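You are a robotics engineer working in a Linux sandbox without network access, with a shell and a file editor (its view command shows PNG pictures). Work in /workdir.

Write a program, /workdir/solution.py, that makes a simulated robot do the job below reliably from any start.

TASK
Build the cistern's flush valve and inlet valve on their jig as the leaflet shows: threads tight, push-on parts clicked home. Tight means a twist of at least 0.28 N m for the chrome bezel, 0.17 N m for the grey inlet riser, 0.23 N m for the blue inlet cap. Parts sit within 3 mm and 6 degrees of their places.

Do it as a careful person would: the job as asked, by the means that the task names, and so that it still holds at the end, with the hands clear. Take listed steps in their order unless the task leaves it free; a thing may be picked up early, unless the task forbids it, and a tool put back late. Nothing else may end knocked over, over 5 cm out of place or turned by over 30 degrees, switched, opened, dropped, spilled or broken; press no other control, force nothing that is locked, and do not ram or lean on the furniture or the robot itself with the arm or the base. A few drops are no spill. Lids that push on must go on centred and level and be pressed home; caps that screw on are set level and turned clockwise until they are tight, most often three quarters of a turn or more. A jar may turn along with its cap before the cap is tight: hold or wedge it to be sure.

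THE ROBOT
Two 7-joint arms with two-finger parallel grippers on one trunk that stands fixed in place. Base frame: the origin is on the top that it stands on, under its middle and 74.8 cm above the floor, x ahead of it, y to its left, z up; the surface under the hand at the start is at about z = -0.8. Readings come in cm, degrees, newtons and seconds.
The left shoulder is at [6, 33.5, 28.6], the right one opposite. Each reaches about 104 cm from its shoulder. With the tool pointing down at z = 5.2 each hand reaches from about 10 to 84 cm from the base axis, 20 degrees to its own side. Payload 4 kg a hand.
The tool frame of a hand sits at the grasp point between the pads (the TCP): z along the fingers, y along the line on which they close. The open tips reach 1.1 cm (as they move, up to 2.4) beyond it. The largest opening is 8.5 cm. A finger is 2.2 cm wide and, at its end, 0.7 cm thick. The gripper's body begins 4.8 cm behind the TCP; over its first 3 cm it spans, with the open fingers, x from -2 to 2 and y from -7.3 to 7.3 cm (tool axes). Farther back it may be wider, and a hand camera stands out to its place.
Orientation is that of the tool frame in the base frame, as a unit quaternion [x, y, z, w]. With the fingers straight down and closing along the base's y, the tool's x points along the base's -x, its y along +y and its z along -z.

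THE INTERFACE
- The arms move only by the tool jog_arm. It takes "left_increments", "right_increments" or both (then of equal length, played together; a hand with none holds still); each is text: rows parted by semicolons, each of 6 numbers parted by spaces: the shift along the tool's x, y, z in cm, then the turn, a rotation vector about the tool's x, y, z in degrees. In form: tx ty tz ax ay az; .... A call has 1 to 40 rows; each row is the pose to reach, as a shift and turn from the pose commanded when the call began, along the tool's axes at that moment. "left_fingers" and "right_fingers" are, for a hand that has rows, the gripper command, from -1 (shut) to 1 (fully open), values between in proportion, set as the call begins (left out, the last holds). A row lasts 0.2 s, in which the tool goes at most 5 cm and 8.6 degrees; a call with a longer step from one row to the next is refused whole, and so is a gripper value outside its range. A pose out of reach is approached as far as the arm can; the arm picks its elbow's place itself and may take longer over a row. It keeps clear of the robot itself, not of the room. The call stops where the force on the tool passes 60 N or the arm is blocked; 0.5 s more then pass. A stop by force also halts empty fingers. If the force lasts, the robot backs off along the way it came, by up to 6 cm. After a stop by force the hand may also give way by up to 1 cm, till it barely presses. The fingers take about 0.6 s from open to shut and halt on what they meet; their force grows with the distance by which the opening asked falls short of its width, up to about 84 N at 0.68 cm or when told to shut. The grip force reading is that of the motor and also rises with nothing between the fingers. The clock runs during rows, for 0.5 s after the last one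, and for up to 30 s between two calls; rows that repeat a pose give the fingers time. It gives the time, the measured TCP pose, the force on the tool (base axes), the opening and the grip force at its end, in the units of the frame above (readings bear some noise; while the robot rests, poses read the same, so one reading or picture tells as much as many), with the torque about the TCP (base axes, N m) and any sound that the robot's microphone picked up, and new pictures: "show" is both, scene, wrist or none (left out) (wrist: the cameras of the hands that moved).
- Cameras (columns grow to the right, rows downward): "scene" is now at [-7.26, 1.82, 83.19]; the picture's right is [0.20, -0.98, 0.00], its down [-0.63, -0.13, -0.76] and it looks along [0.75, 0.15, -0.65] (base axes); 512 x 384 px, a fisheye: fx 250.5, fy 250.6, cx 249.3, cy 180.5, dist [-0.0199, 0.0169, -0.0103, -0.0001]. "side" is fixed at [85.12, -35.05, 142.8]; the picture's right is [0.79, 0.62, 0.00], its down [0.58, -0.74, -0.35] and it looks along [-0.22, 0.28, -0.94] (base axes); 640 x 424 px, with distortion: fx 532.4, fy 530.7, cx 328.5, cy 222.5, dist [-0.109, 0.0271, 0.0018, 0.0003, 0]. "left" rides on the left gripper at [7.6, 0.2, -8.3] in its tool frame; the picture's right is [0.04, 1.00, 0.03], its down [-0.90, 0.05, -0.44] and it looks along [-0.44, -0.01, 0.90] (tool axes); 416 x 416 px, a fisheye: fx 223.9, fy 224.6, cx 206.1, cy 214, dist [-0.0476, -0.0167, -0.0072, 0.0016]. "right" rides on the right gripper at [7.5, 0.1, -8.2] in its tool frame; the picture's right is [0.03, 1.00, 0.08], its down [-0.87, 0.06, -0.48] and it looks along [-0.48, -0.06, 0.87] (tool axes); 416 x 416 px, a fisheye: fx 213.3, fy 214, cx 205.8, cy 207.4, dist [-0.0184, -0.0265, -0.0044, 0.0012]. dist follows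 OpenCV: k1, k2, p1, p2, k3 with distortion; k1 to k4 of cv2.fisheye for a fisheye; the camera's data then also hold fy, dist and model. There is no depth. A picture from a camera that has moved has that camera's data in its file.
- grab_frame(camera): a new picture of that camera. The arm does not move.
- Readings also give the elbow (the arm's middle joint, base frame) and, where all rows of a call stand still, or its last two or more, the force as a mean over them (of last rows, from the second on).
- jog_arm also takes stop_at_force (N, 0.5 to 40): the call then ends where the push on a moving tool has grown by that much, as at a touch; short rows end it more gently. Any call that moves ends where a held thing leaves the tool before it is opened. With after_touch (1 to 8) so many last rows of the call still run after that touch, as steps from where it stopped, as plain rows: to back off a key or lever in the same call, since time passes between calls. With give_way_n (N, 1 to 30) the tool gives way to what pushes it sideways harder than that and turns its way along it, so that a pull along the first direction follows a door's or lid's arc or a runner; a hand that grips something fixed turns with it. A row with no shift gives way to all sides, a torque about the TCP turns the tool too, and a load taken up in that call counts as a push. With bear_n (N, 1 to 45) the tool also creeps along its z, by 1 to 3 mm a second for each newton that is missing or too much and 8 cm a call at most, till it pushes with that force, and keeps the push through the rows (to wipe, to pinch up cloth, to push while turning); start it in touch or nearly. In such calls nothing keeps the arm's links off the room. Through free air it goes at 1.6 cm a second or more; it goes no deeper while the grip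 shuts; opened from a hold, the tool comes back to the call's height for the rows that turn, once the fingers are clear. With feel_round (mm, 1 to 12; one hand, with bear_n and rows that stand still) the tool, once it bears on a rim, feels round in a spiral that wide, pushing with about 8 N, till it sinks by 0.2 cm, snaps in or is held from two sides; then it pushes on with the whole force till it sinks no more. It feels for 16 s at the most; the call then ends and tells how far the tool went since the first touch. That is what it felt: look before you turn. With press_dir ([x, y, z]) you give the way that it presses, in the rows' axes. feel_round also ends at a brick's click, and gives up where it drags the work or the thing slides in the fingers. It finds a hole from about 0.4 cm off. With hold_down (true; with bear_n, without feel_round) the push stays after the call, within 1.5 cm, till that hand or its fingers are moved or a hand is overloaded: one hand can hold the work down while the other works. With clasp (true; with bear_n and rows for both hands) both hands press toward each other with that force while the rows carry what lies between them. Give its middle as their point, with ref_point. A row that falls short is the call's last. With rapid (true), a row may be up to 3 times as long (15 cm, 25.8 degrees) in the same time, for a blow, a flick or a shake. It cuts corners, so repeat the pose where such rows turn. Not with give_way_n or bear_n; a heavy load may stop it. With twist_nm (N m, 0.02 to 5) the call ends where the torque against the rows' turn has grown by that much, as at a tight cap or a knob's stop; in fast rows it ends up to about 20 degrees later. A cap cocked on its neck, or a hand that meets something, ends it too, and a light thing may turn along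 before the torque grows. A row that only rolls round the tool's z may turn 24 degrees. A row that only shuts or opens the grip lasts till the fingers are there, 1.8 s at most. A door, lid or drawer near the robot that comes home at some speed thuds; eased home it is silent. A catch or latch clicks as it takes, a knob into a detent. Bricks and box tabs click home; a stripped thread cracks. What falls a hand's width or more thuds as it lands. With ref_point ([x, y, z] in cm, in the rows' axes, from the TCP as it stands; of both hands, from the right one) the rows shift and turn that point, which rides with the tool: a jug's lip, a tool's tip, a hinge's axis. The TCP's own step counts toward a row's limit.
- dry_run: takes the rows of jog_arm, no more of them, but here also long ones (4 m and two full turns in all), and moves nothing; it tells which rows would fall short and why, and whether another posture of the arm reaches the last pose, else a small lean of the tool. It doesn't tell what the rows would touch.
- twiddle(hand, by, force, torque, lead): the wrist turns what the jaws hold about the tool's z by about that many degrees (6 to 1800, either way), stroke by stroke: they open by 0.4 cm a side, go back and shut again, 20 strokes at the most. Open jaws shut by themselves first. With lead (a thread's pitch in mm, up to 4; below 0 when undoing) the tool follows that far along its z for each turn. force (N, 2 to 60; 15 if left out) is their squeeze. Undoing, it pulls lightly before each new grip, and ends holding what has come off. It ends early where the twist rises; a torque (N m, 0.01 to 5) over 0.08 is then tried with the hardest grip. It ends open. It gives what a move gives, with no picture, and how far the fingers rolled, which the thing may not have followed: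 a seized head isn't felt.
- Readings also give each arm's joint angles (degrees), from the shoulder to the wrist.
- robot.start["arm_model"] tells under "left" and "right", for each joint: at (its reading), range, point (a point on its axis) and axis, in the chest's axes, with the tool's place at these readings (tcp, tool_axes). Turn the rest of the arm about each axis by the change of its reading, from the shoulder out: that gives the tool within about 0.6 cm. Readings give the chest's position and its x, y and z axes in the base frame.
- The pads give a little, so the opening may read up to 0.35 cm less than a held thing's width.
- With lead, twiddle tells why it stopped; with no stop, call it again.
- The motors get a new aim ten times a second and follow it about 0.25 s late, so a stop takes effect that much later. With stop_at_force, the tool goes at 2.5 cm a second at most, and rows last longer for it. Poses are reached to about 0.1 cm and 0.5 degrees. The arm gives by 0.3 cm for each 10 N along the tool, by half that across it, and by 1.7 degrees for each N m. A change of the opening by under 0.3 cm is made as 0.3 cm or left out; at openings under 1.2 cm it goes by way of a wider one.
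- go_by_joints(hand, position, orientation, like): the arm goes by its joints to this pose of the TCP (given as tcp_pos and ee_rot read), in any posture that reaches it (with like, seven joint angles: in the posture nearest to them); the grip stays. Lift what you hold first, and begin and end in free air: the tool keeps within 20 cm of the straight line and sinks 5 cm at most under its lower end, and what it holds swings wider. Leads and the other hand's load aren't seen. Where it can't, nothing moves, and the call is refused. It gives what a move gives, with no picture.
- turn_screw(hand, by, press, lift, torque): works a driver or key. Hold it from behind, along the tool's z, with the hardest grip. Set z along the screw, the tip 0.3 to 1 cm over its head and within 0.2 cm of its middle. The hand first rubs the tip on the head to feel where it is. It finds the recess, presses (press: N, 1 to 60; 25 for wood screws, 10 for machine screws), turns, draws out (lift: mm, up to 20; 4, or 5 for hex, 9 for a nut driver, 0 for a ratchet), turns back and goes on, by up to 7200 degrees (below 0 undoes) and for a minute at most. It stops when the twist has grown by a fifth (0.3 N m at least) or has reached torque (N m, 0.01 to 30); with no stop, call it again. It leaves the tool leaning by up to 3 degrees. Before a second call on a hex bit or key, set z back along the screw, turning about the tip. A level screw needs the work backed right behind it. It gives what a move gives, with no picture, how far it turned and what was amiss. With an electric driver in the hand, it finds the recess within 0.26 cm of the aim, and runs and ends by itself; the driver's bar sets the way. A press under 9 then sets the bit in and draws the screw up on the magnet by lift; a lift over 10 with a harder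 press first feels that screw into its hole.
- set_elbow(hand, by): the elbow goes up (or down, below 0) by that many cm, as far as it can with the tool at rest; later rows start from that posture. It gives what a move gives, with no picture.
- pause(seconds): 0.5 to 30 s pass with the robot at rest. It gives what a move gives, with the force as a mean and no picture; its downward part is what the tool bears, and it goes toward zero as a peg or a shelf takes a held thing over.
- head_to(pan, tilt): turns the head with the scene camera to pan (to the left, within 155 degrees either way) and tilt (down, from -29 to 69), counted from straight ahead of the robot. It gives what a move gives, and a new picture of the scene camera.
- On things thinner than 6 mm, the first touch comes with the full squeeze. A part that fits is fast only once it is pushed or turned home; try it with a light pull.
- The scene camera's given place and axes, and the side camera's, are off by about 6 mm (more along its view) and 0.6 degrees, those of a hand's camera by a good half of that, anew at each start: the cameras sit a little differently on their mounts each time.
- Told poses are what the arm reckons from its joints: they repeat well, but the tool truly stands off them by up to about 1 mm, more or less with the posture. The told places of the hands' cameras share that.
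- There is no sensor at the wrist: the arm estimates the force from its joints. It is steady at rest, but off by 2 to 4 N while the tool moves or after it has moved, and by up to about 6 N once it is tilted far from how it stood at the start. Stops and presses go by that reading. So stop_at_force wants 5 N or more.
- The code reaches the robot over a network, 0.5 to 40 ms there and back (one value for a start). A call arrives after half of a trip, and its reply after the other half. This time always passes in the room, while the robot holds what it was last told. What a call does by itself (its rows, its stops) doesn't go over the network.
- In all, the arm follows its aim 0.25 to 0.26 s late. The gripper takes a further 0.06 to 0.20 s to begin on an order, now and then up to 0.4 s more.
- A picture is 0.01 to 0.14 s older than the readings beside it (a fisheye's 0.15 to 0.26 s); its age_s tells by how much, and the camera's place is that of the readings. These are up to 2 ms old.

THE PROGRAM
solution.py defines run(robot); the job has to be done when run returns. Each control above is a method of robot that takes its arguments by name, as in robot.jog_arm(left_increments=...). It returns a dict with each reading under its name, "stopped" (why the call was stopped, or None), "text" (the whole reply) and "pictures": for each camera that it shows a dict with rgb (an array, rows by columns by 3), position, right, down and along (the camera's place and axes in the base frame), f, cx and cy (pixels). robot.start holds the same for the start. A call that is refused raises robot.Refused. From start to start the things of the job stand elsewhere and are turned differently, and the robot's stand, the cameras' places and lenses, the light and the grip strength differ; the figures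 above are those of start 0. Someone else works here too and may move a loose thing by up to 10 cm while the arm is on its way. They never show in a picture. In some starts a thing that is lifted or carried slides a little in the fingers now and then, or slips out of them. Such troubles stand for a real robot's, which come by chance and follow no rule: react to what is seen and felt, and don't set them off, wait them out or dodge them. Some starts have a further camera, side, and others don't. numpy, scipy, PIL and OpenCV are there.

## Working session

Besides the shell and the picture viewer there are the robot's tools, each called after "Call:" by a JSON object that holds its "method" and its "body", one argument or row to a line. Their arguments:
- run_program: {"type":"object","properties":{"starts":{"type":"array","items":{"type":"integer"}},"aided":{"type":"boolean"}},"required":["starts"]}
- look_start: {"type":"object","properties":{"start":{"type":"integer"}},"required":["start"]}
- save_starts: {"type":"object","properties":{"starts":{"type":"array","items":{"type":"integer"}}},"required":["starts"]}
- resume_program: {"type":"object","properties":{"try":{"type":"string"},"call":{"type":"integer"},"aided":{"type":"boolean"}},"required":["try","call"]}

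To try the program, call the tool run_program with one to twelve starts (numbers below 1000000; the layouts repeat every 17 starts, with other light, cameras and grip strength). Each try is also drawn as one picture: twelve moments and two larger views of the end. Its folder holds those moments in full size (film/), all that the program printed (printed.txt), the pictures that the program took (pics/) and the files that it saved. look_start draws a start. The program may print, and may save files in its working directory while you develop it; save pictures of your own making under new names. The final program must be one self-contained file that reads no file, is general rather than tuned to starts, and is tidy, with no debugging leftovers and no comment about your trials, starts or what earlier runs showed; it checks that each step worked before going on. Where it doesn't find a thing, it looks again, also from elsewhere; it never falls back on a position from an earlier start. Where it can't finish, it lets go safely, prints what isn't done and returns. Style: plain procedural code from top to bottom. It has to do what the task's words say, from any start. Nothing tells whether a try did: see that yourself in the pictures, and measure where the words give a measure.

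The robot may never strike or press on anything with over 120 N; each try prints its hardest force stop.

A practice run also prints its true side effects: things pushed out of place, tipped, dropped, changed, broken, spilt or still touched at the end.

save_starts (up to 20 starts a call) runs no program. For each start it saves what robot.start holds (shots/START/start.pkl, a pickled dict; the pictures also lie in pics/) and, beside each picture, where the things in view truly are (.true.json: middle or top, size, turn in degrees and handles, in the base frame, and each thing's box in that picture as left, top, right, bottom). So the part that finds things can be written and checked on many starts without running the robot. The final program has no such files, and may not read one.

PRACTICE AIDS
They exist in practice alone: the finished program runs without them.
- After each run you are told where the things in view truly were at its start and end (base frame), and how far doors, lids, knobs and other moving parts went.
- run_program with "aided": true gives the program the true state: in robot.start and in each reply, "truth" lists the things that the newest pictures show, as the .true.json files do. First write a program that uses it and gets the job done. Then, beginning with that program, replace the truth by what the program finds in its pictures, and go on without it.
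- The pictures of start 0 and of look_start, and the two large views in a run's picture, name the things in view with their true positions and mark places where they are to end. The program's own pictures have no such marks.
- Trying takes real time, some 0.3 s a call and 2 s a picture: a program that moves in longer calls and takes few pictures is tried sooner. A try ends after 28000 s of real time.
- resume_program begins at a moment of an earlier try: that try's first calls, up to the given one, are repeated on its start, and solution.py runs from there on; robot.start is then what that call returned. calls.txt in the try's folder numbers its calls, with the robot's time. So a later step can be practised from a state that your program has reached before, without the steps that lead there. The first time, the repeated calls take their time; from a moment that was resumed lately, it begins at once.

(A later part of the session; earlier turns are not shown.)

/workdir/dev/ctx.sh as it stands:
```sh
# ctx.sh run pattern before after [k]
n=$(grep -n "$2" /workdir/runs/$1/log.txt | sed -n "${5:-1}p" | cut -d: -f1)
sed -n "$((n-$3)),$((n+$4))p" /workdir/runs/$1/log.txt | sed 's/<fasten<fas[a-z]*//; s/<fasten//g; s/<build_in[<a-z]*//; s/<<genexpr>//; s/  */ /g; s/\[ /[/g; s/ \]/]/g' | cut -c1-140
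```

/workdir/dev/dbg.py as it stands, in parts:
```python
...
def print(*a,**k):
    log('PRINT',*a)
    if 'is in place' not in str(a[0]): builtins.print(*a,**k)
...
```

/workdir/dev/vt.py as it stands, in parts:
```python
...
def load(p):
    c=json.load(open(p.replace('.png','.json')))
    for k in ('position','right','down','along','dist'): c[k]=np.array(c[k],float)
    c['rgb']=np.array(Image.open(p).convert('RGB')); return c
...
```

Call:
{"method": "run_program", "body": {
  "starts": [1003,1004,1005,1006,1007,1008,1009,1010,1011,1012,1013,1014]
}}

```text
start 1003: the program ran to its end; ended at 1688 s after 1227 calls; force stops 0; side effects: none; picture: runs/040_start1003/film.png
truly, at the start (base frame, cm): black base gasket middle [36.0, -11.6, -0.5]; red flush seal middle [46.4, 11.6, -0.5]; white overflow tube middle [37.0, 3.8, 4.2], turned -126.0 degrees; blue float middle [20.7, -8.1, 0.9], turned 81.0 degrees; green centre button middle [65.3, 12.9, 0.1], turned 45.0 degrees; black float cup middle [69.4, 12.6, 1.1], turned -51.0 degrees; yellow inlet filter middle [62.4, -7.1, 0.8], turned 159.0 degrees; orange diaphragm middle [76.2, -6.3, -0.4], turned 134.0 degrees; grey valve seat middle [47.5, -6.6, 1.3], turned -80.0 degrees; white valve tower middle [15.6, 8.8, 2.0], turned 21.0 degrees; chrome bezel middle [96.5, 20.6, 0.2], turned 35.0 degrees; teal ring button middle [52.8, -14.4, -0.1], turned -126.0 degrees; grey inlet riser middle [79.1, 17.9, 7.5], turned 4.0 degrees; blue inlet cap middle [77.9, 4.1, 0.8], turned 86.0 degrees; leaflet middle [59.6, 33.1, 12.4], turned 10.0 degrees
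truly, at the end (base frame, cm): black base gasket middle [53.4, 5.6, 2.8]; red flush seal middle [53.4, 5.5, 4.5]; white overflow tube middle [53.6, 5.6, 8.4], turned -138.0 degrees; blue float middle [53.6, 5.6, 7.0], turned 135.0 degrees; green centre button middle [53.5, 5.5, 15.8], turned -151.0 degrees; black float cup middle [62.7, 6.3, 9.3], turned -102.0 degrees; yellow inlet filter middle [62.7, 6.2, 13.8], turned -154.0 degrees; orange diaphragm middle [62.7, 6.2, 15.2], turned 5.0 degrees; grey valve seat middle [53.5, 5.6, 2.6], turned -71.0 degrees; white valve tower middle [53.5, 5.6, 9.8], turned -60.0 degrees; chrome bezel middle [53.5, 5.6, 15.3], turned 47.0 degrees; teal ring button middle [53.5, 5.6, 16.6], turned -131.0 degrees; grey inlet riser middle [62.7, 6.2, 7.5], turned -153.0 degrees; blue inlet cap middle [62.7, 6.2, 14.5], turned 19.0 degrees

start 1004: the program ran to its end; ended at 653 s after 317 calls; force stops 0; side effects: none; picture: runs/040_start1004/film.png
truly, at the start (base frame, cm): black base gasket middle [38.3, -13.7, -0.4]; red flush seal middle [16.2, 26.5, -0.4]; white overflow tube middle [21.9, 10.9, 4.1], turned -35.0 degrees; blue float middle [30.4, 25.8, 0.9], turned -93.0 degrees; green centre button middle [43.8, 1.0, 1.5], turned 151.0 degrees; black float cup middle [17.2, -6.6, 1.1], turned 90.0 degrees; yellow inlet filter middle [26.2, -32.0, 0.7], turned 76.0 degrees; orange diaphragm middle [25.0, -20.6, -0.4], turned 47.0 degrees; grey valve seat middle [45.3, 28.1, 1.3], turned -49.0 degrees; white valve tower middle [28.5, 41.2, 1.9], turned -47.0 degrees; chrome bezel middle [45.4, 39.2, 0.2], turned 86.0 degrees; teal ring button middle [32.1, -22.1, -0.1], turned 90.0 degrees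; grey inlet riser middle [42.4, -27.4, 7.2], turned -86.0 degrees; blue inlet cap middle [13.8, -18.6, 0.7], turned 144.0 degrees; leaflet middle [60.0, -12.4, 12.9], turned -90.0 degrees
truly, at the end (base frame, cm): black base gasket middle [38.3, -13.7, -0.4]; red flush seal middle [16.2, 26.5, -0.4]; white overflow tube middle [21.9, 10.9, 4.1], turned -35.0 degrees; blue float middle [30.4, 25.8, 0.9], turned -93.0 degrees; green centre button middle [43.8, 1.0, 1.5], turned 151.0 degrees; black float cup middle [17.2, -6.6, 1.1], turned 90.0 degrees; yellow inlet filter middle [26.2, -32.0, 0.7], turned 76.0 degrees; orange diaphragm middle [25.0, -20.6, -0.4], turned 47.0 degrees; grey valve seat middle [45.3, 28.1, 1.3], turned -49.0 degrees; white valve tower middle [28.5, 41.2, 1.9], turned -47.0 degrees; chrome bezel middle [45.4, 39.2, 0.2], turned 86.0 degrees; teal ring button middle [32.1, -22.1, -0.1], turned 90.0 degrees; grey inlet riser middle [42.4, -27.4, 7.2], turned -86.0 degrees; blue inlet cap middle [13.8, -18.6, 0.7], turned 144.0 degrees
At the gasket: something is in the fingers' way at the gasket.
At the gasket: something is in the fingers' way at the gasket.
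At the gasket: something is in the fingers' way at the gasket.
At the gasket: something is in the fingers' way at the gasket.
At the gasket: something is in the fingers' way at the gasket.
At the gasket: something is in the fingers' way at the gasket.
At the gasket: something is in the fingers' way at the gasket.
At the gasket: something is in the fingers' way at the gasket.
Stopped: no way was found to deal with the gasket. Not done: gasket, seat, seal, tube, float, tower, bezel, ring, button, riser, cup, filter, diaphragm, cap.

start 1005: the program ran to its end; ended at 1712 s after 1213 calls; force stops 0; side effects: none; picture: runs/040_start1005/film.png
truly, at the start (base frame, cm): black base gasket middle [56.8, 12.3, -0.2]; red flush seal middle [72.2, 18.2, -0.2]; white overflow tube middle [40.6, -8.2, 4.6], turned -113.0 degrees; blue float middle [76.2, -16.0, 1.2], turned 132.0 degrees; green centre button middle [45.6, 0.4, 2.7], turned -165.0 degrees; black float cup middle [57.4, -11.6, 1.4], turned -170.0 degrees; yellow inlet filter middle [35.8, 3.3, 1.0], turned -97.0 degrees; orange diaphragm middle [30.3, -3.1, -0.1], turned 90.0 degrees; grey valve seat middle [45.8, 13.9, 1.6], turned 9.0 degrees; white valve tower middle [73.0, 27.0, 2.3], turned 148.0 degrees; chrome bezel middle [85.0, -3.2, 0.5], turned -59.0 degrees; teal ring button middle [34.4, 22.4, 0.2], turned -13.0 degrees; grey inlet riser middle [27.4, -13.5, 7.9], turned -176.0 degrees; blue inlet cap middle [18.1, 20.4, 1.0], turned -69.0 degrees; leaflet middle [42.8, -30.9, 12.7], turned -176.0 degrees
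truly, at the end (base frame, cm): black base gasket middle [53.1, -1.3, 3.2]; red flush seal middle [53.2, -1.2, 4.9]; white overflow tube middle [53.1, -1.2, 8.9], turned -74.0 degrees; blue float middle [53.2, -1.2, 7.5], turned -108.0 degrees; green centre button middle [53.2, -1.3, 16.4], turned -176.0 degrees; black float cup middle [43.7, -2.0, 9.7], turned -95.0 degrees; yellow inlet filter middle [43.7, -1.9, 14.4], turned -174.0 degrees; orange diaphragm middle [43.8, -1.9, 15.8], turned 8.0 degrees; grey valve seat middle [53.1, -1.3, 2.9], turned -12.0 degrees; white valve tower middle [53.2, -1.3, 10.2], turned -42.0 degrees; chrome bezel middle [53.2, -1.3, 15.9], turned -160.0 degrees; teal ring button middle [53.2, -1.3, 17.2], turned -58.0 degrees; grey inlet riser middle [43.7, -1.9, 8.0], turned -172.0 degrees; blue inlet cap middle [43.7, -1.9, 15.1], turned -1.0 degrees

start 1006: the program ran to its end; ended at 2559 s after 1567 calls; force stops 0; side effects: none; picture: runs/040_start1006/film.png
truly, at the start (base frame, cm): black base gasket middle [17.8, -11.6, 0.1]; red flush seal middle [45.9, -4.0, 0.1]; white overflow tube middle [25.3, -14.4, 4.8], turned -117.0 degrees; blue float middle [58.7, 18.3, 1.5], turned 134.0 degrees; green centre button middle [30.0, -9.8, 2.9], turned 168.0 degrees; black float cup middle [23.6, 31.7, 1.7], turned -77.0 degrees; yellow inlet filter middle [53.5, -32.0, 1.3], turned -53.0 degrees; orange diaphragm middle [23.0, -16.4, 0.1], turned 75.0 degrees; grey valve seat middle [20.0, -1.5, 1.9], turned -162.0 degrees; white valve tower middle [43.0, 37.1, 2.6], turned -46.0 degrees; chrome bezel middle [25.2, 4.9, 0.8], turned -18.0 degrees; teal ring button middle [13.2, 8.8, 0.4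], turned 30.0 degrees; grey inlet riser middle [44.3, -29.3, 8.2], turned -90.0 degrees; blue inlet cap middle [47.1, -45.8, 1.3], turned 73.0 degrees; leaflet middle [59.7, -7.6, 12.2], turned -95.0 degrees
truly, at the end (base frame, cm): black base gasket middle [33.7, -2.8, 3.4]; red flush seal middle [33.8, -2.9, 5.1]; white overflow tube middle [33.8, -2.8, 9.1], turned -60.0 degrees; green centre button middle [33.7, -2.8, 16.6], turned 100.0 degrees; black float cup middle [33.8, -12.2, 10.0], turned -97.0 degrees; yellow inlet filter middle [33.7, -12.2, 14.6], turned -93.0 degrees; orange diaphragm middle [23.0, -16.4, 0.1], turned 75.0 degrees; grey valve seat middle [33.7, -2.8, 3.2], turned -126.0 degrees; white valve tower middle [33.7, -2.8, 10.5], turned -33.0 degrees; chrome bezel middle [33.7, -2.8, 16.2], turned -177.0 degrees; teal ring button middle [33.7, -2.8, 17.4], turned -4.0 degrees; grey inlet riser middle [33.8, -12.2, 8.2], turned 149.0 degrees; blue inlet cap middle [47.1, -45.8, 1.3], turned 73.0 degrees
At the riser: it does not sit as it should.
At the cup: the fingers do not hold the cup.
At the filter: it does not sit as it should.
At the filter: the filter is not to be seen.
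At the filter: the filter lies otherwise than it seemed.
At the filter: the filter is not where it was.
At the filter: the filter is not where it was.
At the filter: the filter is not where it was.
At the filter: the filter is not where it was.
At the filter: the filter is not to be seen.
Stopped: no way was found to deal with the filter. Not done: filter, diaphragm, cap.

start 1007: the program ran to its end; ended at 1924 s after 1957 calls; force stops 0; side effects: none; picture: runs/040_start1007/film.png
truly, at the start (base frame, cm): black base gasket middle [41.1, -25.6, 0.1]; red flush seal middle [55.8, -18.9, 0.1]; white overflow tube middle [47.7, -24.5, 4.8], turned 7.0 degrees; blue float middle [66.6, 3.0, 1.5], turned -180.0 degrees; green centre button middle [58.4, -8.3, 2.2], turned -15.0 degrees; black float cup middle [23.8, -1.4, 1.7], turned -108.0 degrees; yellow inlet filter middle [30.4, -7.2, 1.3], turned -89.0 degrees; orange diaphragm middle [20.0, -28.6, 0.1], turned 151.0 degrees; grey valve seat middle [69.1, -11.4, 1.9], turned 135.0 degrees; white valve tower middle [48.0, -1.0, 2.6], turned 73.0 degrees; chrome bezel middle [88.3, -21.1, 0.8], turned 37.0 degrees; teal ring button middle [33.8, 3.2, 0.4], turned -177.0 degrees; grey inlet riser middle [19.0, -16.7, 8.2], turned 167.0 degrees; blue inlet cap middle [16.1, -5.4, 1.3], turned 72.0 degrees; leaflet middle [45.0, -41.4, 12.6], turned 168.0 degrees
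truly, at the end (base frame, cm): black base gasket middle [47.1, -12.2, 3.5]; red flush seal middle [47.1, -12.3, 2.7]; white overflow tube middle [15.0, 8.0, 4.8], turned 6.0 degrees; blue float middle [66.6, 3.0, 1.5], turned -180.0 degrees; green centre button middle [58.4, -8.3, 2.2], turned -15.0 degrees; black float cup middle [23.8, -1.4, 1.7], turned -108.0 degrees; yellow inlet filter middle [30.4, -7.2, 1.3], turned -89.0 degrees; orange diaphragm middle [20.0, -28.6, 0.1], turned 151.0 degrees; grey valve seat middle [47.2, -12.3, 3.2], turned -170.0 degrees; white valve tower middle [48.0, -1.0, 2.6], turned 73.0 degrees; chrome bezel middle [88.3, -21.1, 0.8], turned 37.0 degrees; teal ring button middle [33.8, 3.2, 0.4], turned -177.0 degrees; grey inlet riser middle [19.0, -16.7, 8.2], turned 167.0 degrees; blue inlet cap middle [16.1, -5.4, 1.3], turned 72.0 degrees
At the tube: it does not go in.
At the tube: it does not go in.
At the tube: it does not go in.
At the tube: it does not go in.
At the tube: it does not go in.
At the tube: it does not go in.
At the tube: it does not go in.
At the tube: it does not go in.
Stopped: no way was found to deal with the tube. Not done: tube, float, tower, bezel, ring, button, riser, cup, filter, diaphragm, cap.

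start 1008: the program ran to its end; ended at 1936 s after 1463 calls; force stops 0; side effects: none; picture: runs/040_start1008/film.png
truly, at the start (base frame, cm): black base gasket middle [66.5, 0.9, -0.1]; red flush seal middle [54.0, -24.7, -0.1]; white overflow tube middle [71.5, -18.0, 4.6], turned -35.0 degrees; blue float middle [84.0, -4.0, 1.2], turned -142.0 degrees; green centre button middle [34.0, -19.8, 1.9], turned 64.0 degrees; black float cup middle [18.6, -0.5, 1.4], turned 173.0 degrees; yellow inlet filter middle [19.8, 5.4, 1.1], turned 122.0 degrees; orange diaphragm middle [4.5, -9.6, -0.1], turned 178.0 degrees; grey valve seat middle [81.6, -14.4, 1.6], turned -111.0 degrees; white valve tower middle [55.1, 4.8, 2.3], turned 108.0 degrees; chrome bezel middle [62.1, -16.5, 0.6], turned -64.0 degrees; teal ring button middle [44.6, 2.2, 0.2], turned 173.0 degrees; grey inlet riser middle [21.5, -19.1, 7.9], turned 169.0 degrees; blue inlet cap middle [34.2, -0.6, 1.1], turned 37.0 degrees; leaflet middle [43.1, -39.6, 13.8], turned 174.0 degrees
truly, at the end (base frame, cm): black base gasket middle [49.4, -13.6, 3.2]; red flush seal middle [49.3, -13.5, 4.8]; white overflow tube middle [49.1, -13.5, 8.9], turned -32.0 degrees; blue float middle [49.2, -13.5, 7.5], turned 17.0 degrees; green centre button middle [49.4, -13.6, 16.4], turned 152.0 degrees; black float cup middle [40.2, -12.0, 9.7], turned -142.0 degrees; yellow inlet filter middle [40.3, -11.9, 14.2], turned 62.0 degrees; orange diaphragm middle [40.3, -11.9, 15.7], turned 174.0 degrees; grey valve seat middle [49.4, -13.7, 2.9], turned -12.0 degrees; white valve tower middle [49.4, -13.7, 10.2], turned 158.0 degrees; chrome bezel middle [49.4, -13.7, 15.7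], turned 145.0 degrees; teal ring button middle [49.4, -13.7, 17.0], turned 163.0 degrees; grey inlet riser middle [40.3, -11.9, 7.9], turned 139.0 degrees; blue inlet cap middle [40.3, -12.0, 14.9], turned 113.0 degrees
At the seal: it does not sit as it should.
At the float: it does not go in.
At the float: it does not sit as it should.
At the tower: the tower slipped out of the fingers.

start 1009: the program ran to its end; ended at 1695 s after 1197 calls; force stops 0; side effects: none; picture: runs/040_start1009/film.png
truly, at the start (base frame, cm): black base gasket middle [30.5, -24.6, 0.1]; red flush seal middle [48.7, -15.7, 0.1]; white overflow tube middle [39.6, 29.1, 4.9], turned 25.0 degrees; blue float middle [31.8, 36.6, 1.5], turned 28.0 degrees; green centre button middle [33.9, 21.3, 0.7], turned -76.0 degrees; black float cup middle [34.5, 3.6, 1.7], turned 63.0 degrees; yellow inlet filter middle [57.6, -39.3, 1.3], turned 114.0 degrees; orange diaphragm middle [16.3, 13.9, 0.1], turned 20.0 degrees; grey valve seat middle [25.3, -15.8, 1.9], turned -73.0 degrees; white valve tower middle [12.3, -7.7, 2.6], turned 125.0 degrees; chrome bezel middle [61.2, -29.2, 0.8], turned -149.0 degrees; teal ring button middle [20.8, 23.8, 0.4], turned 45.0 degrees; grey inlet riser middle [52.6, -28.9, 8.3], turned -75.0 degrees; blue inlet cap middle [44.4, -33.6, 1.3], turned -70.0 degrees; leaflet middle [62.6, -1.8, 12.5], turned -67.0 degrees
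truly, at the end (base frame, cm): black base gasket middle [35.6, -5.9, 3.5]; red flush seal middle [35.7, -5.9, 5.2]; white overflow tube middle [35.7, -6.0, 9.2], turned -15.0 degrees; blue float middle [35.7, -6.0, 7.8], turned -44.0 degrees; green centre button middle [35.6, -5.9, 16.8], turned 147.0 degrees; black float cup middle [38.1, -15.1, 10.1], turned -32.0 degrees; yellow inlet filter middle [38.1, -15.1, 14.7], turned -103.0 degrees; orange diaphragm middle [38.1, -15.2, 16.2], turned -8.0 degrees; grey valve seat middle [35.6, -5.9, 3.2], turned -64.0 degrees; white valve tower middle [35.6, -5.9, 10.6], turned -67.0 degrees; chrome bezel middle [35.6, -5.9, 16.3], turned -142.0 degrees; teal ring button middle [35.6, -5.9, 17.6], turned -70.0 degrees; grey inlet riser middle [38.1, -15.1, 8.3], turned 138.0 degrees; blue inlet cap middle [38.1, -15.1, 15.5], turned -171.0 degrees
At the ring: the ring slipped out of the fingers.
At the cap: the fingers do not hold the cap.

start 1010: the program crashed; ended at 1807 s after 1234 calls; force stops 0; side effects: none; picture: runs/040_start1010/film.png
truly, at the start (base frame, cm): black base gasket middle [37.8, -21.1, 0.1]; red flush seal middle [58.4, 14.9, 0.1]; white overflow tube middle [23.6, -7.3, 4.7], turned -5.0 degrees; blue float middle [28.3, 28.3, 1.4], turned -5.0 degrees; green centre button middle [61.5, -0.2, 2.1], turned 109.0 degrees; black float cup middle [59.5, -10.0, 1.6], turned 84.0 degrees; yellow inlet filter middle [78.7, 25.9, 1.3], turned 1.0 degrees; orange diaphragm middle [82.4, -3.7, 0.1], turned 27.0 degrees; grey valve seat middle [42.6, 5.8, 1.8], turned 150.0 degrees; white valve tower middle [26.9, 6.5, 2.5], turned 168.0 degrees; chrome bezel middle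 [9.3, -11.0, 0.8], turned 171.0 degrees; teal ring button middle [72.5, -2.1, 0.4], turned -124.0 degrees; grey inlet riser middle [76.5, 19.9, 7.9], turned 5.0 degrees; blue inlet cap middle [88.2, 34.1, 1.3], turned -154.0 degrees; leaflet middle [53.7, 35.6, 12.5], turned 5.0 degrees
truly, at the end (base frame, cm): black base gasket middle [50.9, 7.3, 3.3]; red flush seal middle [51.0, 7.3, 5.0]; white overflow tube middle [51.1, 7.3, 8.8], turned 45.0 degrees; blue float middle [51.0, 7.3, 7.4], turned 22.0 degrees; green centre button middle [51.1, 7.3, 16.1], turned 175.0 degrees; black float cup middle [60.1, 8.1, 9.6], turned 94.0 degrees; yellow inlet filter middle [60.1, 8.1, 14.1], turned 116.0 degrees; orange diaphragm middle [53.6, -3.3, 0.6], turned 151.0 degrees; grey valve seat middle [51.0, 7.3, 3.1], turned 160.0 degrees; white valve tower middle [51.0, 7.3, 10.1], turned 139.0 degrees; chrome bezel middle [51.0, 7.3, 15.6], turned 136.0 degrees; teal ring button middle [51.0, 7.3, 16.8], turned 131.0 degrees; grey inlet riser middle [60.0, 8.1, 7.9], turned 139.0 degrees; blue inlet cap middle [88.2, 34.1, 1.3], turned -154.0 degrees; leaflet middle [53.7, 35.6, 12.5], turned 5.0 degrees
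At the bezel: it is not tight yet.
At the riser: it is not tight yet.
At the diaphragm: the diaphragm slipped out of the fingers.
Traceback (most recent call last):
  File "solution.py", line 2048, in run
    persist(build_in, to_do[0])
    ~~~~~~~^^^^^^^^^^^^^^^^^^^^
  File "solution.py", line 1976, in persist
    recover()
    ~~~~~~~^^
  File "solution.py", line 1966, in recover
    find_again(world["handled"])
    ~~~~~~~~~~^^^^^^^^^^^^^^^^^^
  File "solution.py", line 1930, in find_again
    seated = name == world["next"] and at_home(name, views, proud(name) / 2)
                                       ~~~~~~~^^^^^^^^^^^^^^^^^^^^^^^^^^^^^^
  File "solution.py", line 2109, in at_home
    h=_at_home(name,views,above); log(' at_home',name,*([h['foot']-home_of(name)['foot'],h['axis']*57,'score %.2f'%h['score']] if h else ['NO'])); views and tr(views[0],name,h); return h
  File "solution.py", line 1709, in at_home
    pose = fit(views, body, pose_from(home), (0.15, 0.15, 0.1, 1.5, 1.5, 0, 0), screens)
  File "solution.py", line 726, in fit
    slopes, misses, trusts = np.vstack(slopes), np.concatenate(misses), np.concatenate(trusts)
                             ~~~~~~~~~^^^^^^^^
ValueError: need at least one array to concatenate

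start 1011: the program ran to its end; ended at 1771 s after 1231 calls; force stops 0; side effects: none; picture: runs/040_start1011/film.png
truly, at the start (base frame, cm): black base gasket middle [55.9, -11.6, -0.1]; red flush seal middle [43.3, -14.5, -0.1]; white overflow tube middle [14.5, -10.5, 4.5], turned 115.0 degrees; blue float middle [27.8, 16.9, 1.2], turned -158.0 degrees; green centre button middle [59.0, 9.8, 1.9], turned -89.0 degrees; black float cup middle [65.3, 14.0, 1.4], turned -139.0 degrees; yellow inlet filter middle [78.2, -3.3, 1.1], turned -149.0 degrees; orange diaphragm middle [81.2, -7.9, -0.1], turned -127.0 degrees; grey valve seat middle [62.9, -8.6, 1.6], turned -167.0 degrees; white valve tower middle [21.4, -14.1, 2.3], turned 163.0 degrees; chrome bezel middle [11.8, -3.0, 0.5], turned 50.0 degrees; teal ring button middle [73.0, -4.8, 0.2], turned -135.0 degrees; grey inlet riser middle [80.2, 11.4, 7.7], turned -1.0 degrees; blue inlet cap middle [70.4, 6.1, 1.1], turned 7.0 degrees; leaflet middle [57.5, 29.7, 13.7], turned 0.0 degrees
truly, at the end (base frame, cm): black base gasket middle [53.7, 1.1, 3.1]; red flush seal middle [53.8, 1.1, 4.8]; white overflow tube middle [53.6, 1.2, 8.6], turned 118.0 degrees; blue float middle [53.6, 1.2, 7.2], turned 150.0 degrees; green centre button middle [53.7, 1.1, 15.9], turned -116.0 degrees; black float cup middle [62.8, 1.1, 9.4], turned -100.0 degrees; yellow inlet filter middle [62.7, 1.0, 13.9], turned 99.0 degrees; orange diaphragm middle [62.8, 1.0, 15.3], turned 52.0 degrees; grey valve seat middle [53.7, 1.1, 2.9], turned 142.0 degrees; white valve tower middle [53.7, 1.2, 9.9], turned 133.0 degrees; chrome bezel middle [53.7, 1.2, 15.4], turned -23.0 degrees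; teal ring button middle [53.7, 1.2, 16.6], turned 129.0 degrees; grey inlet riser middle [62.7, 1.0, 7.7], turned -110.0 degrees; blue inlet cap middle [62.7, 1.0, 14.6], turned -126.0 degrees

start 1012: the program ran to its end; ended at 1784 s after 1332 calls; force stops 0; side effects: none; picture: runs/040_start1012/film.png
truly, at the start (base frame, cm): black base gasket middle [42.8, -1.5, -0.1]; red flush seal middle [41.7, 5.8, -0.1]; white overflow tube middle [37.3, -12.0, 5.2], turned -125.0 degrees; blue float middle [53.3, 28.8, 1.2], turned -18.0 degrees; green centre button middle [50.1, -7.8, 1.9], turned -56.0 degrees; black float cup middle [18.7, -5.2, 1.4], turned 19.0 degrees; yellow inlet filter middle [26.8, -30.3, 1.1], turned -153.0 degrees; orange diaphragm middle [21.2, -22.3, -0.1], turned -15.0 degrees; grey valve seat middle [23.4, 5.0, 1.6], turned 13.0 degrees; white valve tower middle [22.2, 30.7, 2.3], turned -128.0 degrees; chrome bezel middle [39.4, 16.2, 0.5], turned 146.0 degrees; teal ring button middle [32.2, -22.3, 0.2], turned -166.0 degrees; grey inlet riser middle [42.9, -27.8, 7.7], turned -94.0 degrees; blue inlet cap middle [25.9, -10.9, 1.1], turned -148.0 degrees; leaflet middle [63.5, -10.8, 12.2], turned -92.0 degrees
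truly, at the end (base frame, cm): black base gasket middle [34.4, -0.6, 3.1]; red flush seal middle [34.4, -0.7, 4.7]; white overflow tube middle [34.5, -0.7, 8.6], turned -149.0 degrees; blue float middle [34.5, -0.8, 7.2], turned -85.0 degrees; green centre button middle [34.4, -0.6, 15.8], turned -54.0 degrees; black float cup middle [33.8, -9.6, 9.4], turned 29.0 degrees; yellow inlet filter middle [33.7, -9.7, 13.8], turned -143.0 degrees; orange diaphragm middle [33.7, -9.6, 15.3], turned -68.0 degrees; grey valve seat middle [34.4, -0.6, 2.8], turned -29.0 degrees; white valve tower middle [34.4, -0.6, 9.9], turned 90.0 degrees; chrome bezel middle [34.4, -0.6, 15.4], turned -34.0 degrees; teal ring button middle [34.4, -0.6, 16.6], turned -151.0 degrees; grey inlet riser middle [33.7, -9.7, 7.7], turned -120.0 degrees; blue inlet cap middle [33.7, -9.7, 14.6], turned -112.0 degrees
At the seat: the seat slipped out of the fingers.
At the diaphragm: it does not go in.

start 1013: the program ran to its end; ended at 2038 s after 1390 calls; force stops 0; side effects: none; picture: runs/040_start1013/film.png
truly, at the start (base frame, cm): black base gasket middle [50.8, 13.3, 0.1]; red flush seal middle [74.4, -24.2, 0.1]; white overflow tube middle [73.2, -2.1, 4.6], turned -117.0 degrees; blue float middle [95.6, -5.5, 1.4], turned -162.0 degrees; green centre button middle [76.2, 20.8, 2.0], turned 68.0 degrees; black float cup middle [49.0, -15.0, 1.6], turned -62.0 degrees; yellow inlet filter middle [24.7, -19.3, 1.3], turned -84.0 degrees; orange diaphragm middle [45.4, 5.4, 0.1], turned -67.0 degrees; grey valve seat middle [32.7, 8.4, 1.8], turned 22.0 degrees; white valve tower middle [82.1, -4.6, 2.4], turned -52.0 degrees; chrome bezel middle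 [16.7, -26.0, 0.7], turned -96.0 degrees; teal ring button middle [61.0, -8.0, 0.4], turned 43.0 degrees; grey inlet riser middle [24.1, -13.8, 7.7], turned 180.0 degrees; blue inlet cap middle [36.6, -10.9, 1.3], turned 44.0 degrees; leaflet middle [46.2, -31.3, 13.6], turned 180.0 degrees
truly, at the end (base frame, cm): black base gasket middle [50.4, -3.4, 3.2]; red flush seal middle [50.7, -3.4, 4.8]; white overflow tube middle [50.7, -3.4, 8.6], turned -159.0 degrees; blue float middle [50.7, -3.5, 7.3], turned -133.0 degrees; green centre button middle [50.5, -3.5, 15.7], turned 154.0 degrees; black float cup middle [41.7, -3.4, 9.4], turned 15.0 degrees; yellow inlet filter middle [41.7, -3.4, 13.7], turned 165.0 degrees; orange diaphragm middle [41.7, -3.4, 15.1], turned -137.0 degrees; grey valve seat middle [50.6, -3.5, 3.0], turned -9.0 degrees; white valve tower middle [50.6, -3.5, 9.9], turned 121.0 degrees; chrome bezel middle [50.6, -3.5, 15.2], turned 24.0 degrees; teal ring button middle [50.6, -3.5, 16.4], turned 135.0 degrees; grey inlet riser middle [41.7, -3.4, 7.7], turned -157.0 degrees; blue inlet cap middle [41.7, -3.4, 14.4], turned -79.0 degrees
At the float: the tower is not where it was.
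At the tower: the tower lies otherwise than it seemed.
At the tower: the tower slipped out of the fingers.
At the button: the button slipped out of the fingers.

start 1014: the program ran to its end; ended at 1733 s after 1185 calls; force stops 0; side effects: none; picture: runs/040_start1014/film.png
truly, at the start (base frame, cm): black base gasket middle [23.3, -0.5, 0.3]; red flush seal middle [22.0, 10.8, 0.3]; white overflow tube middle [26.2, 13.7, 5.1], turned 81.0 degrees; blue float middle [45.2, -3.6, 1.7], turned -7.0 degrees; green centre button middle [42.6, -16.7, 2.4], turned 177.0 degrees; black float cup middle [21.9, -9.5, 1.9], turned 153.0 degrees; yellow inlet filter middle [36.7, -9.0, 2.3], turned 103.0 degrees; orange diaphragm middle [36.5, -49.0, 0.3], turned 114.0 degrees; grey valve seat middle [14.8, -19.9, 2.1], turned -72.0 degrees; white valve tower middle [22.8, 28.3, 2.8], turned 42.0 degrees; chrome bezel middle [37.4, 25.5, 1.0], turned -140.0 degrees; teal ring button middle [24.3, -24.7, 0.6], turned -50.0 degrees; grey inlet riser middle [40.8, -33.0, 8.5], turned -96.0 degrees; blue inlet cap middle [29.2, -28.6, 1.5], turned 132.0 degrees; leaflet middle [60.0, -11.5, 12.3], turned -89.0 degrees
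truly, at the end (base frame, cm): black base gasket middle [33.1, -5.5, 3.7]; red flush seal middle [33.2, -5.5, 5.4]; white overflow tube middle [33.1, -5.5, 9.4], turned 40.0 degrees; blue float middle [33.1, -5.4, 8.0], turned -26.0 degrees; green centre button middle [33.0, -5.5, 17.0], turned -169.0 degrees; black float cup middle [32.2, -14.9, 10.3], turned -128.0 degrees; yellow inlet filter middle [32.1, -15.0, 14.9], turned 173.0 degrees; orange diaphragm middle [32.2, -14.9, 16.4], turned -131.0 degrees; grey valve seat middle [33.2, -5.5, 3.4], turned -81.0 degrees; white valve tower middle [33.1, -5.6, 10.8], turned -153.0 degrees; chrome bezel middle [33.1, -5.6, 16.5], turned -112.0 degrees; teal ring button middle [33.1, -5.6, 17.8], turned -60.0 degrees; grey inlet riser middle [32.2, -15.0, 8.5], turned 100.0 degrees; blue inlet cap middle [32.2, -15.0, 15.7], turned 157.0 degrees
At the filter: the fingers do not hold the filter.
```

```bash
cd /workdir/dev; sh ctx.sh 040_start1004 "PRINT At the gasket" 5 0; sh ctx.sh 040_start1004 "PRINT At the gasket" 4 0 2; python3 - <<'E'
import pickle,glob
for r in sorted(glob.glob('/workdir/runs/040_*')):
    c=pickle.load(open(sorted(glob.glob(r+'/v*pick*.pkl'))[0],'rb')); w=c['world']; print(r[-4:],'bench %.2f scale %.3f'%(w['bench'],w['scale']),{h:m.round(2) for h,m in w['mounts'].items()})
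E
```

```text
 go_joints<route<travel<pic t247 l [38.32 -13.68 4.94] F [0.7 -1.3 -0.5] Tz-0.16 w 3.48 0.0 e[3 3 6] 
 wait<look<pick t248 l [38.29 -13.7 4.9] F [0.7 -1.3 -0.5] Tz-0.15 w 3.48 0.1 e[0 1 2] 
 sight gasket [0.06 -0.13 -0.02] [0. 0. 1.] score 0.89
 glide<pick t249 l [38.33 -13.83 2.84] F [1.1 -0.1 -0.1] Tz-0.09 w 1.28 0.1 e[-2 1 -2] 
 glide<lower<pick t251 l [38.35 -13.86 1.7] F [0.3 -0.6 0.4] Tz-0.27 w 1.28 0.0 e[0 0 0] STOP 
PRINT At the gasket: something is in the fingers' way at the gasket.
 wait<look<pick t305 l [38.36 -13.81 4.88] F [-0.9 -1.3 -0.7] Tz-0.12 w 3.48 0.0 e[-2 1 2] 
 sight gasket [-0.06 0.01 -0.02] [0. 0. 1.] score 0.87
 glide<pick t306 l [38.26 -13.79 2.76] F [-0.3 0.1 1.2] Tz-0.15 w 1.28 0.1 e[-6 2 -7] 
 glide<lower<pick t308 l [38.26 -13.85 1.73] F [1.3 0.1 0.3] Tz-0.16 w 1.28 0.2 e[0 0 0] STOP 
PRINT At the gasket: something is in the fingers' way at the gasket.
1003 bench -0.90 scale 0.968 {'left': array([ 0.15, -0.04, -0.28,  0.03,  0.21, -0.15]), 'right': array([-0.09,  0.19,  0.69, -0.33,  0.05,  0.15])}
1004 bench -1.17 scale 0.939 {'left': array([-0.06, -0.34,  0.51, -0.26,  0.33,  0.63]), 'right': array([-0.1 , -0.23, -0.06, -0.41,  0.31,  0.  ])}
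1005 bench -0.57 scale 0.992 {'left': array([0.24, 0.21, 0.04, 0.25, 0.03, 0.39]), 'right': array([ 0.07,  0.24, -1.21, -0.19,  0.21,  0.05])}
1006 bench -0.44 scale 0.981 {'left': array([ 0.48, -0.26,  0.59, -0.18,  0.82,  0.23]), 'right': array([-0.24, -0.21,  0.38, -0.08,  0.23, -0.16])}
1007 bench -0.35 scale 0.996 {'left': array([ 0.15,  0.19,  0.23, -0.04,  0.18, -0.27]), 'right': array([ 0.22, -0.57, -0.71, -0.01,  0.22, -0.21])}
1008 bench -0.57 scale 0.977 {'left': array([ 0.25,  0.17,  0.04, -0.27,  0.42, -0.14]), 'right': array([-0.1 , -0.29,  0.38, -0.11,  0.1 , -0.26])}
1009 bench -0.33 scale 1.000 {'left': array([ 0.11,  0.21, -0.43,  0.15,  0.09, -0.06]), 'right': array([-0.29,  0.18, -1.04, -0.14, -0.  ,  0.11])}
1010 bench -0.35 scale 0.955 {'left': array([ 0.13,  0.05, -0.24, -0.06,  0.02,  0.47]), 'right': array([-0.1 , -0.21,  0.41, -0.4 ,  0.14, -0.13])}
1011 bench -0.51 scale 0.956 {'left': array([ 0.21, -0.32, -0.08, -0.36, -0.03,  0.03]), 'right': array([-0.39,  0.16, -0.54,  0.08, -0.11,  0.31])}
1012 bench -0.58 scale 0.952 {'left': array([-0.49,  0.23, -0.34, -0.01, -0.04,  0.37]), 'right': array([ 0.16,  0.03,  0.19, -0.36, -0.03, -0.22])}
1013 bench -0.26 scale 0.933 {'left': array([ 0.2 , -0.02, -0.73, -0.22,  0.32,  0.35]), 'right': array([-0.43,  0.07, -0.31,  0.25, -0.11, -0.11])}
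1014 bench -0.13 scale 1.001 {'left': array([ 0.  ,  0.02, -0.33,  0.11,  0.11, -0.01]), 'right': array([-0.16, -0.13, -0.24, -0.21,  0.42,  0.39])}
```

```bash
cd /workdir/dev && sh ctx.sh 040_start1007 "sight seal" 0 70 | grep -v go_joints | head -50; echo; sh ctx.sh 040_start1008 "home seal" 2 40 | grep -v go_joints | head -24
```

```text
 sight seal [-0.26 0.09 0.01] [0. 0. 1.] score 0.91
 glide<pick t334 r [55.72 -18.79 3.64] F [-1.4 0. 0.5] Tz0.04 w 5.75 0.0 e[-2 -1 1] 
 glide<lower<pick t335 r [55.72 -18.79 1.91] F [-0.1 -0.9 1.1] Tz0.16 w 5.75 0.1 e[-2 -1 -3] 
 creep<pick t336 r [55.72 -18.78 1.84] F [-0.3 -0.8 1.4] Tz0.13 w 5.75 0.0 e[-2 0 5] 
 creep<pick t337 r [55.75 -18.79 1.63] F [-1. -1.1 2.7] Tz0.01 w 5.75 0.0 e[1 -1 -1] 
 creep<pick t337 r [55.74 -18.79 1.62] F [-1.2 -1.1 3.9] Tz0.00 w 5.75 0.5 e[0 -1 13] 
 glide<pick t338 r [55.75 -18.78 1.96] F [-0.6 -1. -0.1] Tz-0.08 w 5.75 0.2 e[1 0 -1] 
 set_fingers<pick t339 r [55.76 -18.77 1.98] F [-0.5 -1.1 1.] Tz-0.10 w 3.68 0.0 e[2 1 1] 
 wait<look<pick t340 r [55.76 -18.77 1.98] F [-0.4 -1.1 1.1] Tz-0.10 w 3.68 0.1 e[2 1 1] 
 load seal [-0.04 -0.01 2.31] moved [-0.02 -0.01 -0.01] [0.11 0. 0.] score 0.78
 pick t341 r [55.71 -18.81 5.72] F [0.2 -0.6 -1.7] Tz-0.23 w 3.68 0.1 e[-3 -3 5] 
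 wait<look<put_in t350 r [47.34 -12.19 9.66] d[0.05 0. 2.57] F [-1.8 -0.9 1.2] Tz0.11 w 3.68 0.0 e[4 0 1] 
 load seal [0.11 -0.06 2.31] moved [0.15 -0.05 0.] [0.01 -0. 0.] score 0.39
 home seal [-0.03 -0.03 0.] score 0.63
 glide<insert<put_in t351 r [47.28 -12.37 8.01] d[-0.02 -0.02 0.92] F [-1.1 0.6 1.6] Tz0.01 w 3.68 0.1 e[0 1 -5] 
 glide<insert<put_in t352 r [47.28 -12.38 8.02] d[-0.01 -0.03 0.93] F [-1.1 0.6 1.7] Tz0.01 w 3.68 0.0 e[2 5 -4] 
 creep<insert t352 r [47.27 -12.36 7.91] d[-0.02 -0.01 0.82] F [-1.2 0.2 1.6] Tz-0.05 w 3.68 0.0 e[1 7 0] 
 creep<insert t353 r [47.26 -12.37 7.79] d[-0.03 -0.02 0.7] F [-1.3 0.3 1.8] Tz-0.02 w 3.68 0.0 e[0 6 3] 
 creep<insert t354 r [47.31 -12.41 7.65] d[0.01 -0.06 0.56] F [-1.7 1.3 2.9] Tz0.04 w 3.68 0.5 e[5 2 4] 
 creep<insert t355 r [47.33 -12.41 7.63] d[0.03 -0.06 0.54] F [-2.6 0.7 5.5] Tz0.04 w 3.72 0.8 e[7 2 17] 
 back_off<put_in t355 r [47.32 -12.41 7.64] d[0.02 -0.06 0.55] F [-2. 0.8 2.1] Tz0.06 w 3.68 0.3 e[6 2 1] 
 set_fingers<release<put_in t356 r [47.31 -12.41 7.63] F [-1.9 0.1 0.8] Tz0.04 w 5.8 0.1 e[-1 0 -1] 
 release<put_in t358 r [47.28 -12.47 12.13] F [-1.3 -0.7 -1.7] Tz-0.17 w 5.8 0.0 e[-4 -6 -1] 
 set_fingers<put_in<build_i t359 r [47.27 -12.47 12.13] F [-1.3 -0.7 -1.8] Tz-0.15 w 8.48 0.0 e[-5 -6 -1] 
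 wait<look<put_in t360 r [47.28 -12.47 12.13] F [-1.3 -0.6 -1.8] Tz-0.14 w 8.48 0.1 e[-4 -6 -1] 
 at_home seal [-0.04 0.14 0.01] [0.17 0.8 56.99] score 0.44
 back_off<draw_back<put_in t361 r [47.28 -12.47 12.13] F [-1.2 -0.7 -1.9] Tz-0.14 w 8.48 0.1 e[-4 -6 0] 
DONE seal [] t361
PRINT The seal is in place.
 set_fingers<pick t363 r [47.28 -12.47 12.12] F [-1.3 -0.7 -1.8] Tz-0.15 w 3.72 0.0 e[0 0 -1] 
 wait<look<pick t370 r [47.83 -24.41 15.56] F [-1.2 -1.2 0.5] Tz0.21 w 3.72 0.0 e[4 1 -2] 
 sight tube [-0.11 -0.02 0.] [0. 0. 1.] score 0.76
 glide<pick t371 r [47.71 -24.5 13.56] F [-1.9 -0.1 0.8] Tz0.02 w 3.72 0.0 e[3 -5 -3] 
 glide<lower<pick t373 r [47.71 -24.46 8.03] F [-1. -0.6 1.7] Tz0.07 w 3.72 0.2 e[3 -1 -6] 
 set_fingers<pick t375 r [47.7 -24.47 8.04] F [-0.9 -0.6 1.8] Tz0.05 w 1.92 29.6 e[2 -2 -5] 
 wait<look<pick t376 r [47.7 -24.47 8.04] F [-1. -0.7 1.8] Tz0.07 w 1.92 30.4 e[2 -2 -5] 
 load tube [0.03 0. 8.36] moved [0.04 0. -0.] [-0.06 0.01 0.] score 0.58
 pick t377 r [47.65 -24.47 15.61] F [0.2 -0.9 -2.4] Tz-0.16 w 1.92 30.1 e[-3 -2 2] 
 wait<look<put_in t380 r [47.26 -12.25 15.82] d[-0.01 0.02 3.53] F [-1.8 -2.6 -0.7] Tz-0.03 w 1.92 29.5 e[0 0 -1] 
 load tube [0.04 -0.02 8.36] moved [0.01 -0.02 -0.] [0. 0.01 -0.] score 0.60
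 home tube [-0.1 -0.02 0.] score 0.54
 glide<insert<put_in t381 r [47.2 -12.3 14.22] d[-0.08 -0.01 1.93] F [-1.3 -1.1 1.9] Tz0.02 w 1.92 29.7 e[3 -1 -1] 
 glide<insert<put_in t382 r [47.2 -12.3 14.23] d[-0.08 -0.01 1.94] F [-1.3 -1.1 1.9] Tz0.02 w 1.92 29.6 e[7 2 0] 
 creep<insert t382 r [47.14 -12.31 14.12] d[-0.14 -0.02 1.83] F [-0.5 -1.1 1.3] Tz-0.02 w 1.92 30.1 e[1 1 4] 
 creep<insert t383 r [47.14 -12.31 13.95] d[-0.12 -0.03 1.66] F [-0.5 -1.1 2.8] Tz-0.02 w 1.92 30.2 e[1 1 2] 
 creep<insert t384 r [47.18 -12.32 13.89] d[-0.08 -0.03 1.6] F [-0.6 -1. 3.1] Tz-0.08 w 1.92 29.9 e[5 0 11] 
 creep<insert t385 r [47.14 -12.32 13.84] d[-0.12 -0.03 1.55] F [-0.4 -1.1 4.4] Tz-0.06 w 1.92 29.8 e[1 0 21] 
 back_off<insert<put_in t385 r [47.07 -12.33 14.06] d[-0.19 -0.04 1.77] F [-0.3 -0.6 0.2] Tz-0.17 w 1.92 30.0 e[-6 -1 -3] 
 glide<insert<put_in t386 r [47.11 -12.32 14.1] d[-0.17 -0.03 1.81] F [-0.3 -0.9 -0.2] Tz-0.17 w 1.92 29.9 e[9 6 4] 
 creep<insert t387 r [47.11 -12.32 14.01] d[-0.15 -0.03 1.72] F [-0.2 -0.6 1.1] Tz-0.02 w 1.92 29.7 e[9 6 10] 

 wait<look<put_in t363 r [49.34 -13.65 9.35] d[-0.01 0.03 2.57] F [-0.7 0.9 0.1] Tz0.05 w 3.56 0.1 e[-1 3 1] 
 load seal [0.06 0.04 2.32] moved [-0.01 0. -0.] [0.07 -0. 0.] score 0.67
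 home seal [0.01 -0.05 -0.] score 0.58
 glide<insert<put_in t364 r [49.39 -13.74 7.75] d[0.04 -0.07 0.97] F [-0.2 0.9 1.] Tz-0.03 w 3.56 0.3 e[3 -2 2] 
 glide<insert<put_in t365 r [49.29 -13.77 7.73] d[-0.06 -0.1 0.95] F [0. 0.7 0.8] Tz-0.04 w 3.56 0.1 e[-3 -2 0] 
 creep<insert t366 r [49.33 -13.75 7.6] d[-0.02 -0.08 0.82] F [0. 0.6 1.] Tz-0.05 w 3.56 0.4 e[1 0 2] 
 creep<insert t366 r [49.34 -13.76 7.46] d[-0.01 -0.09 0.68] F [-0.4 0.6 1.1] Tz-0.03 w 3.56 0.3 e[2 -1 3] 
 creep<insert t367 r [49.36 -13.72 7.36] d[0.01 -0.05 0.58] F [-0.1 0.5 1.6] Tz-0.02 w 3.56 0.5 e[4 3 8] 
 creep<insert t368 r [49.35 -13.72 7.36] d[0. -0.05 0.58] F [-1.3 0.1 5.] Tz-0.02 w 3.56 0.1 e[3 3 23] 
 back_off<put_in t369 r [49.36 -13.72 7.36] d[0.01 -0.05 0.58] F [-0.4 0.4 1.6] Tz-0.01 w 3.56 0.3 e[4 3 0] 
 set_fingers<release<put_in t370 r [49.35 -13.73 7.36] F [-0.5 0.3 1.] Tz-0.02 w 5.68 0.1 e[-1 -1 0] 
 release<put_in t371 r [49.29 -13.74 11.89] F [-1.2 0.6 -2.5] Tz-0.03 w 5.68 0.1 e[-7 -2 3] 
 set_fingers<put_in<build_i t372 r [49.29 -13.74 11.88] F [-1.2 0.7 -2.6] Tz-0.04 w 8.53 0.1 e[-7 -2 2] 
 wait<look<put_in t373 r [49.29 -13.74 11.88] F [-1.2 0.6 -2.6] Tz-0.04 w 8.53 0.0 e[-7 -2 2] 
 at_home seal NO
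PRINT At the seal: it does not sit as it should.
 back_off<draw_back<recover t374 r [49.29 -13.74 11.88] F [-1.2 0.6 -2.6] Tz-0.04 w 8.53 0.1 e[-7 -2 0] 
 set_fingers<look_around<fi t375 l [42.37 23.17 66.07] F [1.7 -2.3 -1.7] Tz0.18 w 8.53 0.0 e[-2 3 -1] 
 glide<look_around<find_aga t376 r [49.27 -13.85 17.49] F [-1.1 0.2 -1.1] Tz-0.03 w 8.53 0.1 e[-2 -1 6] 
 set_fingers<look_around<fi t377 r [49.29 -13.86 17.44] F [-1.1 0.3 -1.1] Tz-0.04 w 8.53 0.1 e[0 -2 1] 
 wait<look<close_ups<look_a t387 r [49.03 -7.23 17.28] F [-1.9 0.3 0.4] Tz0.10 w 8.53 0.1 e[5 1 0] 
 wait<look<close_ups<look_a t398 r [43.45 -16.34 17.35] F [-1.1 0.7 0.] Tz-0.08 w 8.53 0.0 e[-4 2 7] 
 wait<look<close_ups<look_a t409 r [53.91 -18.37 17.31] F [0. 2.5 0.4] Tz0.24 w 8.53 0.1 e[-3 3 3] 
 at_home seal [0.04 0.04 0.07] [-0.06 -0.19 57.] score 0.85
```

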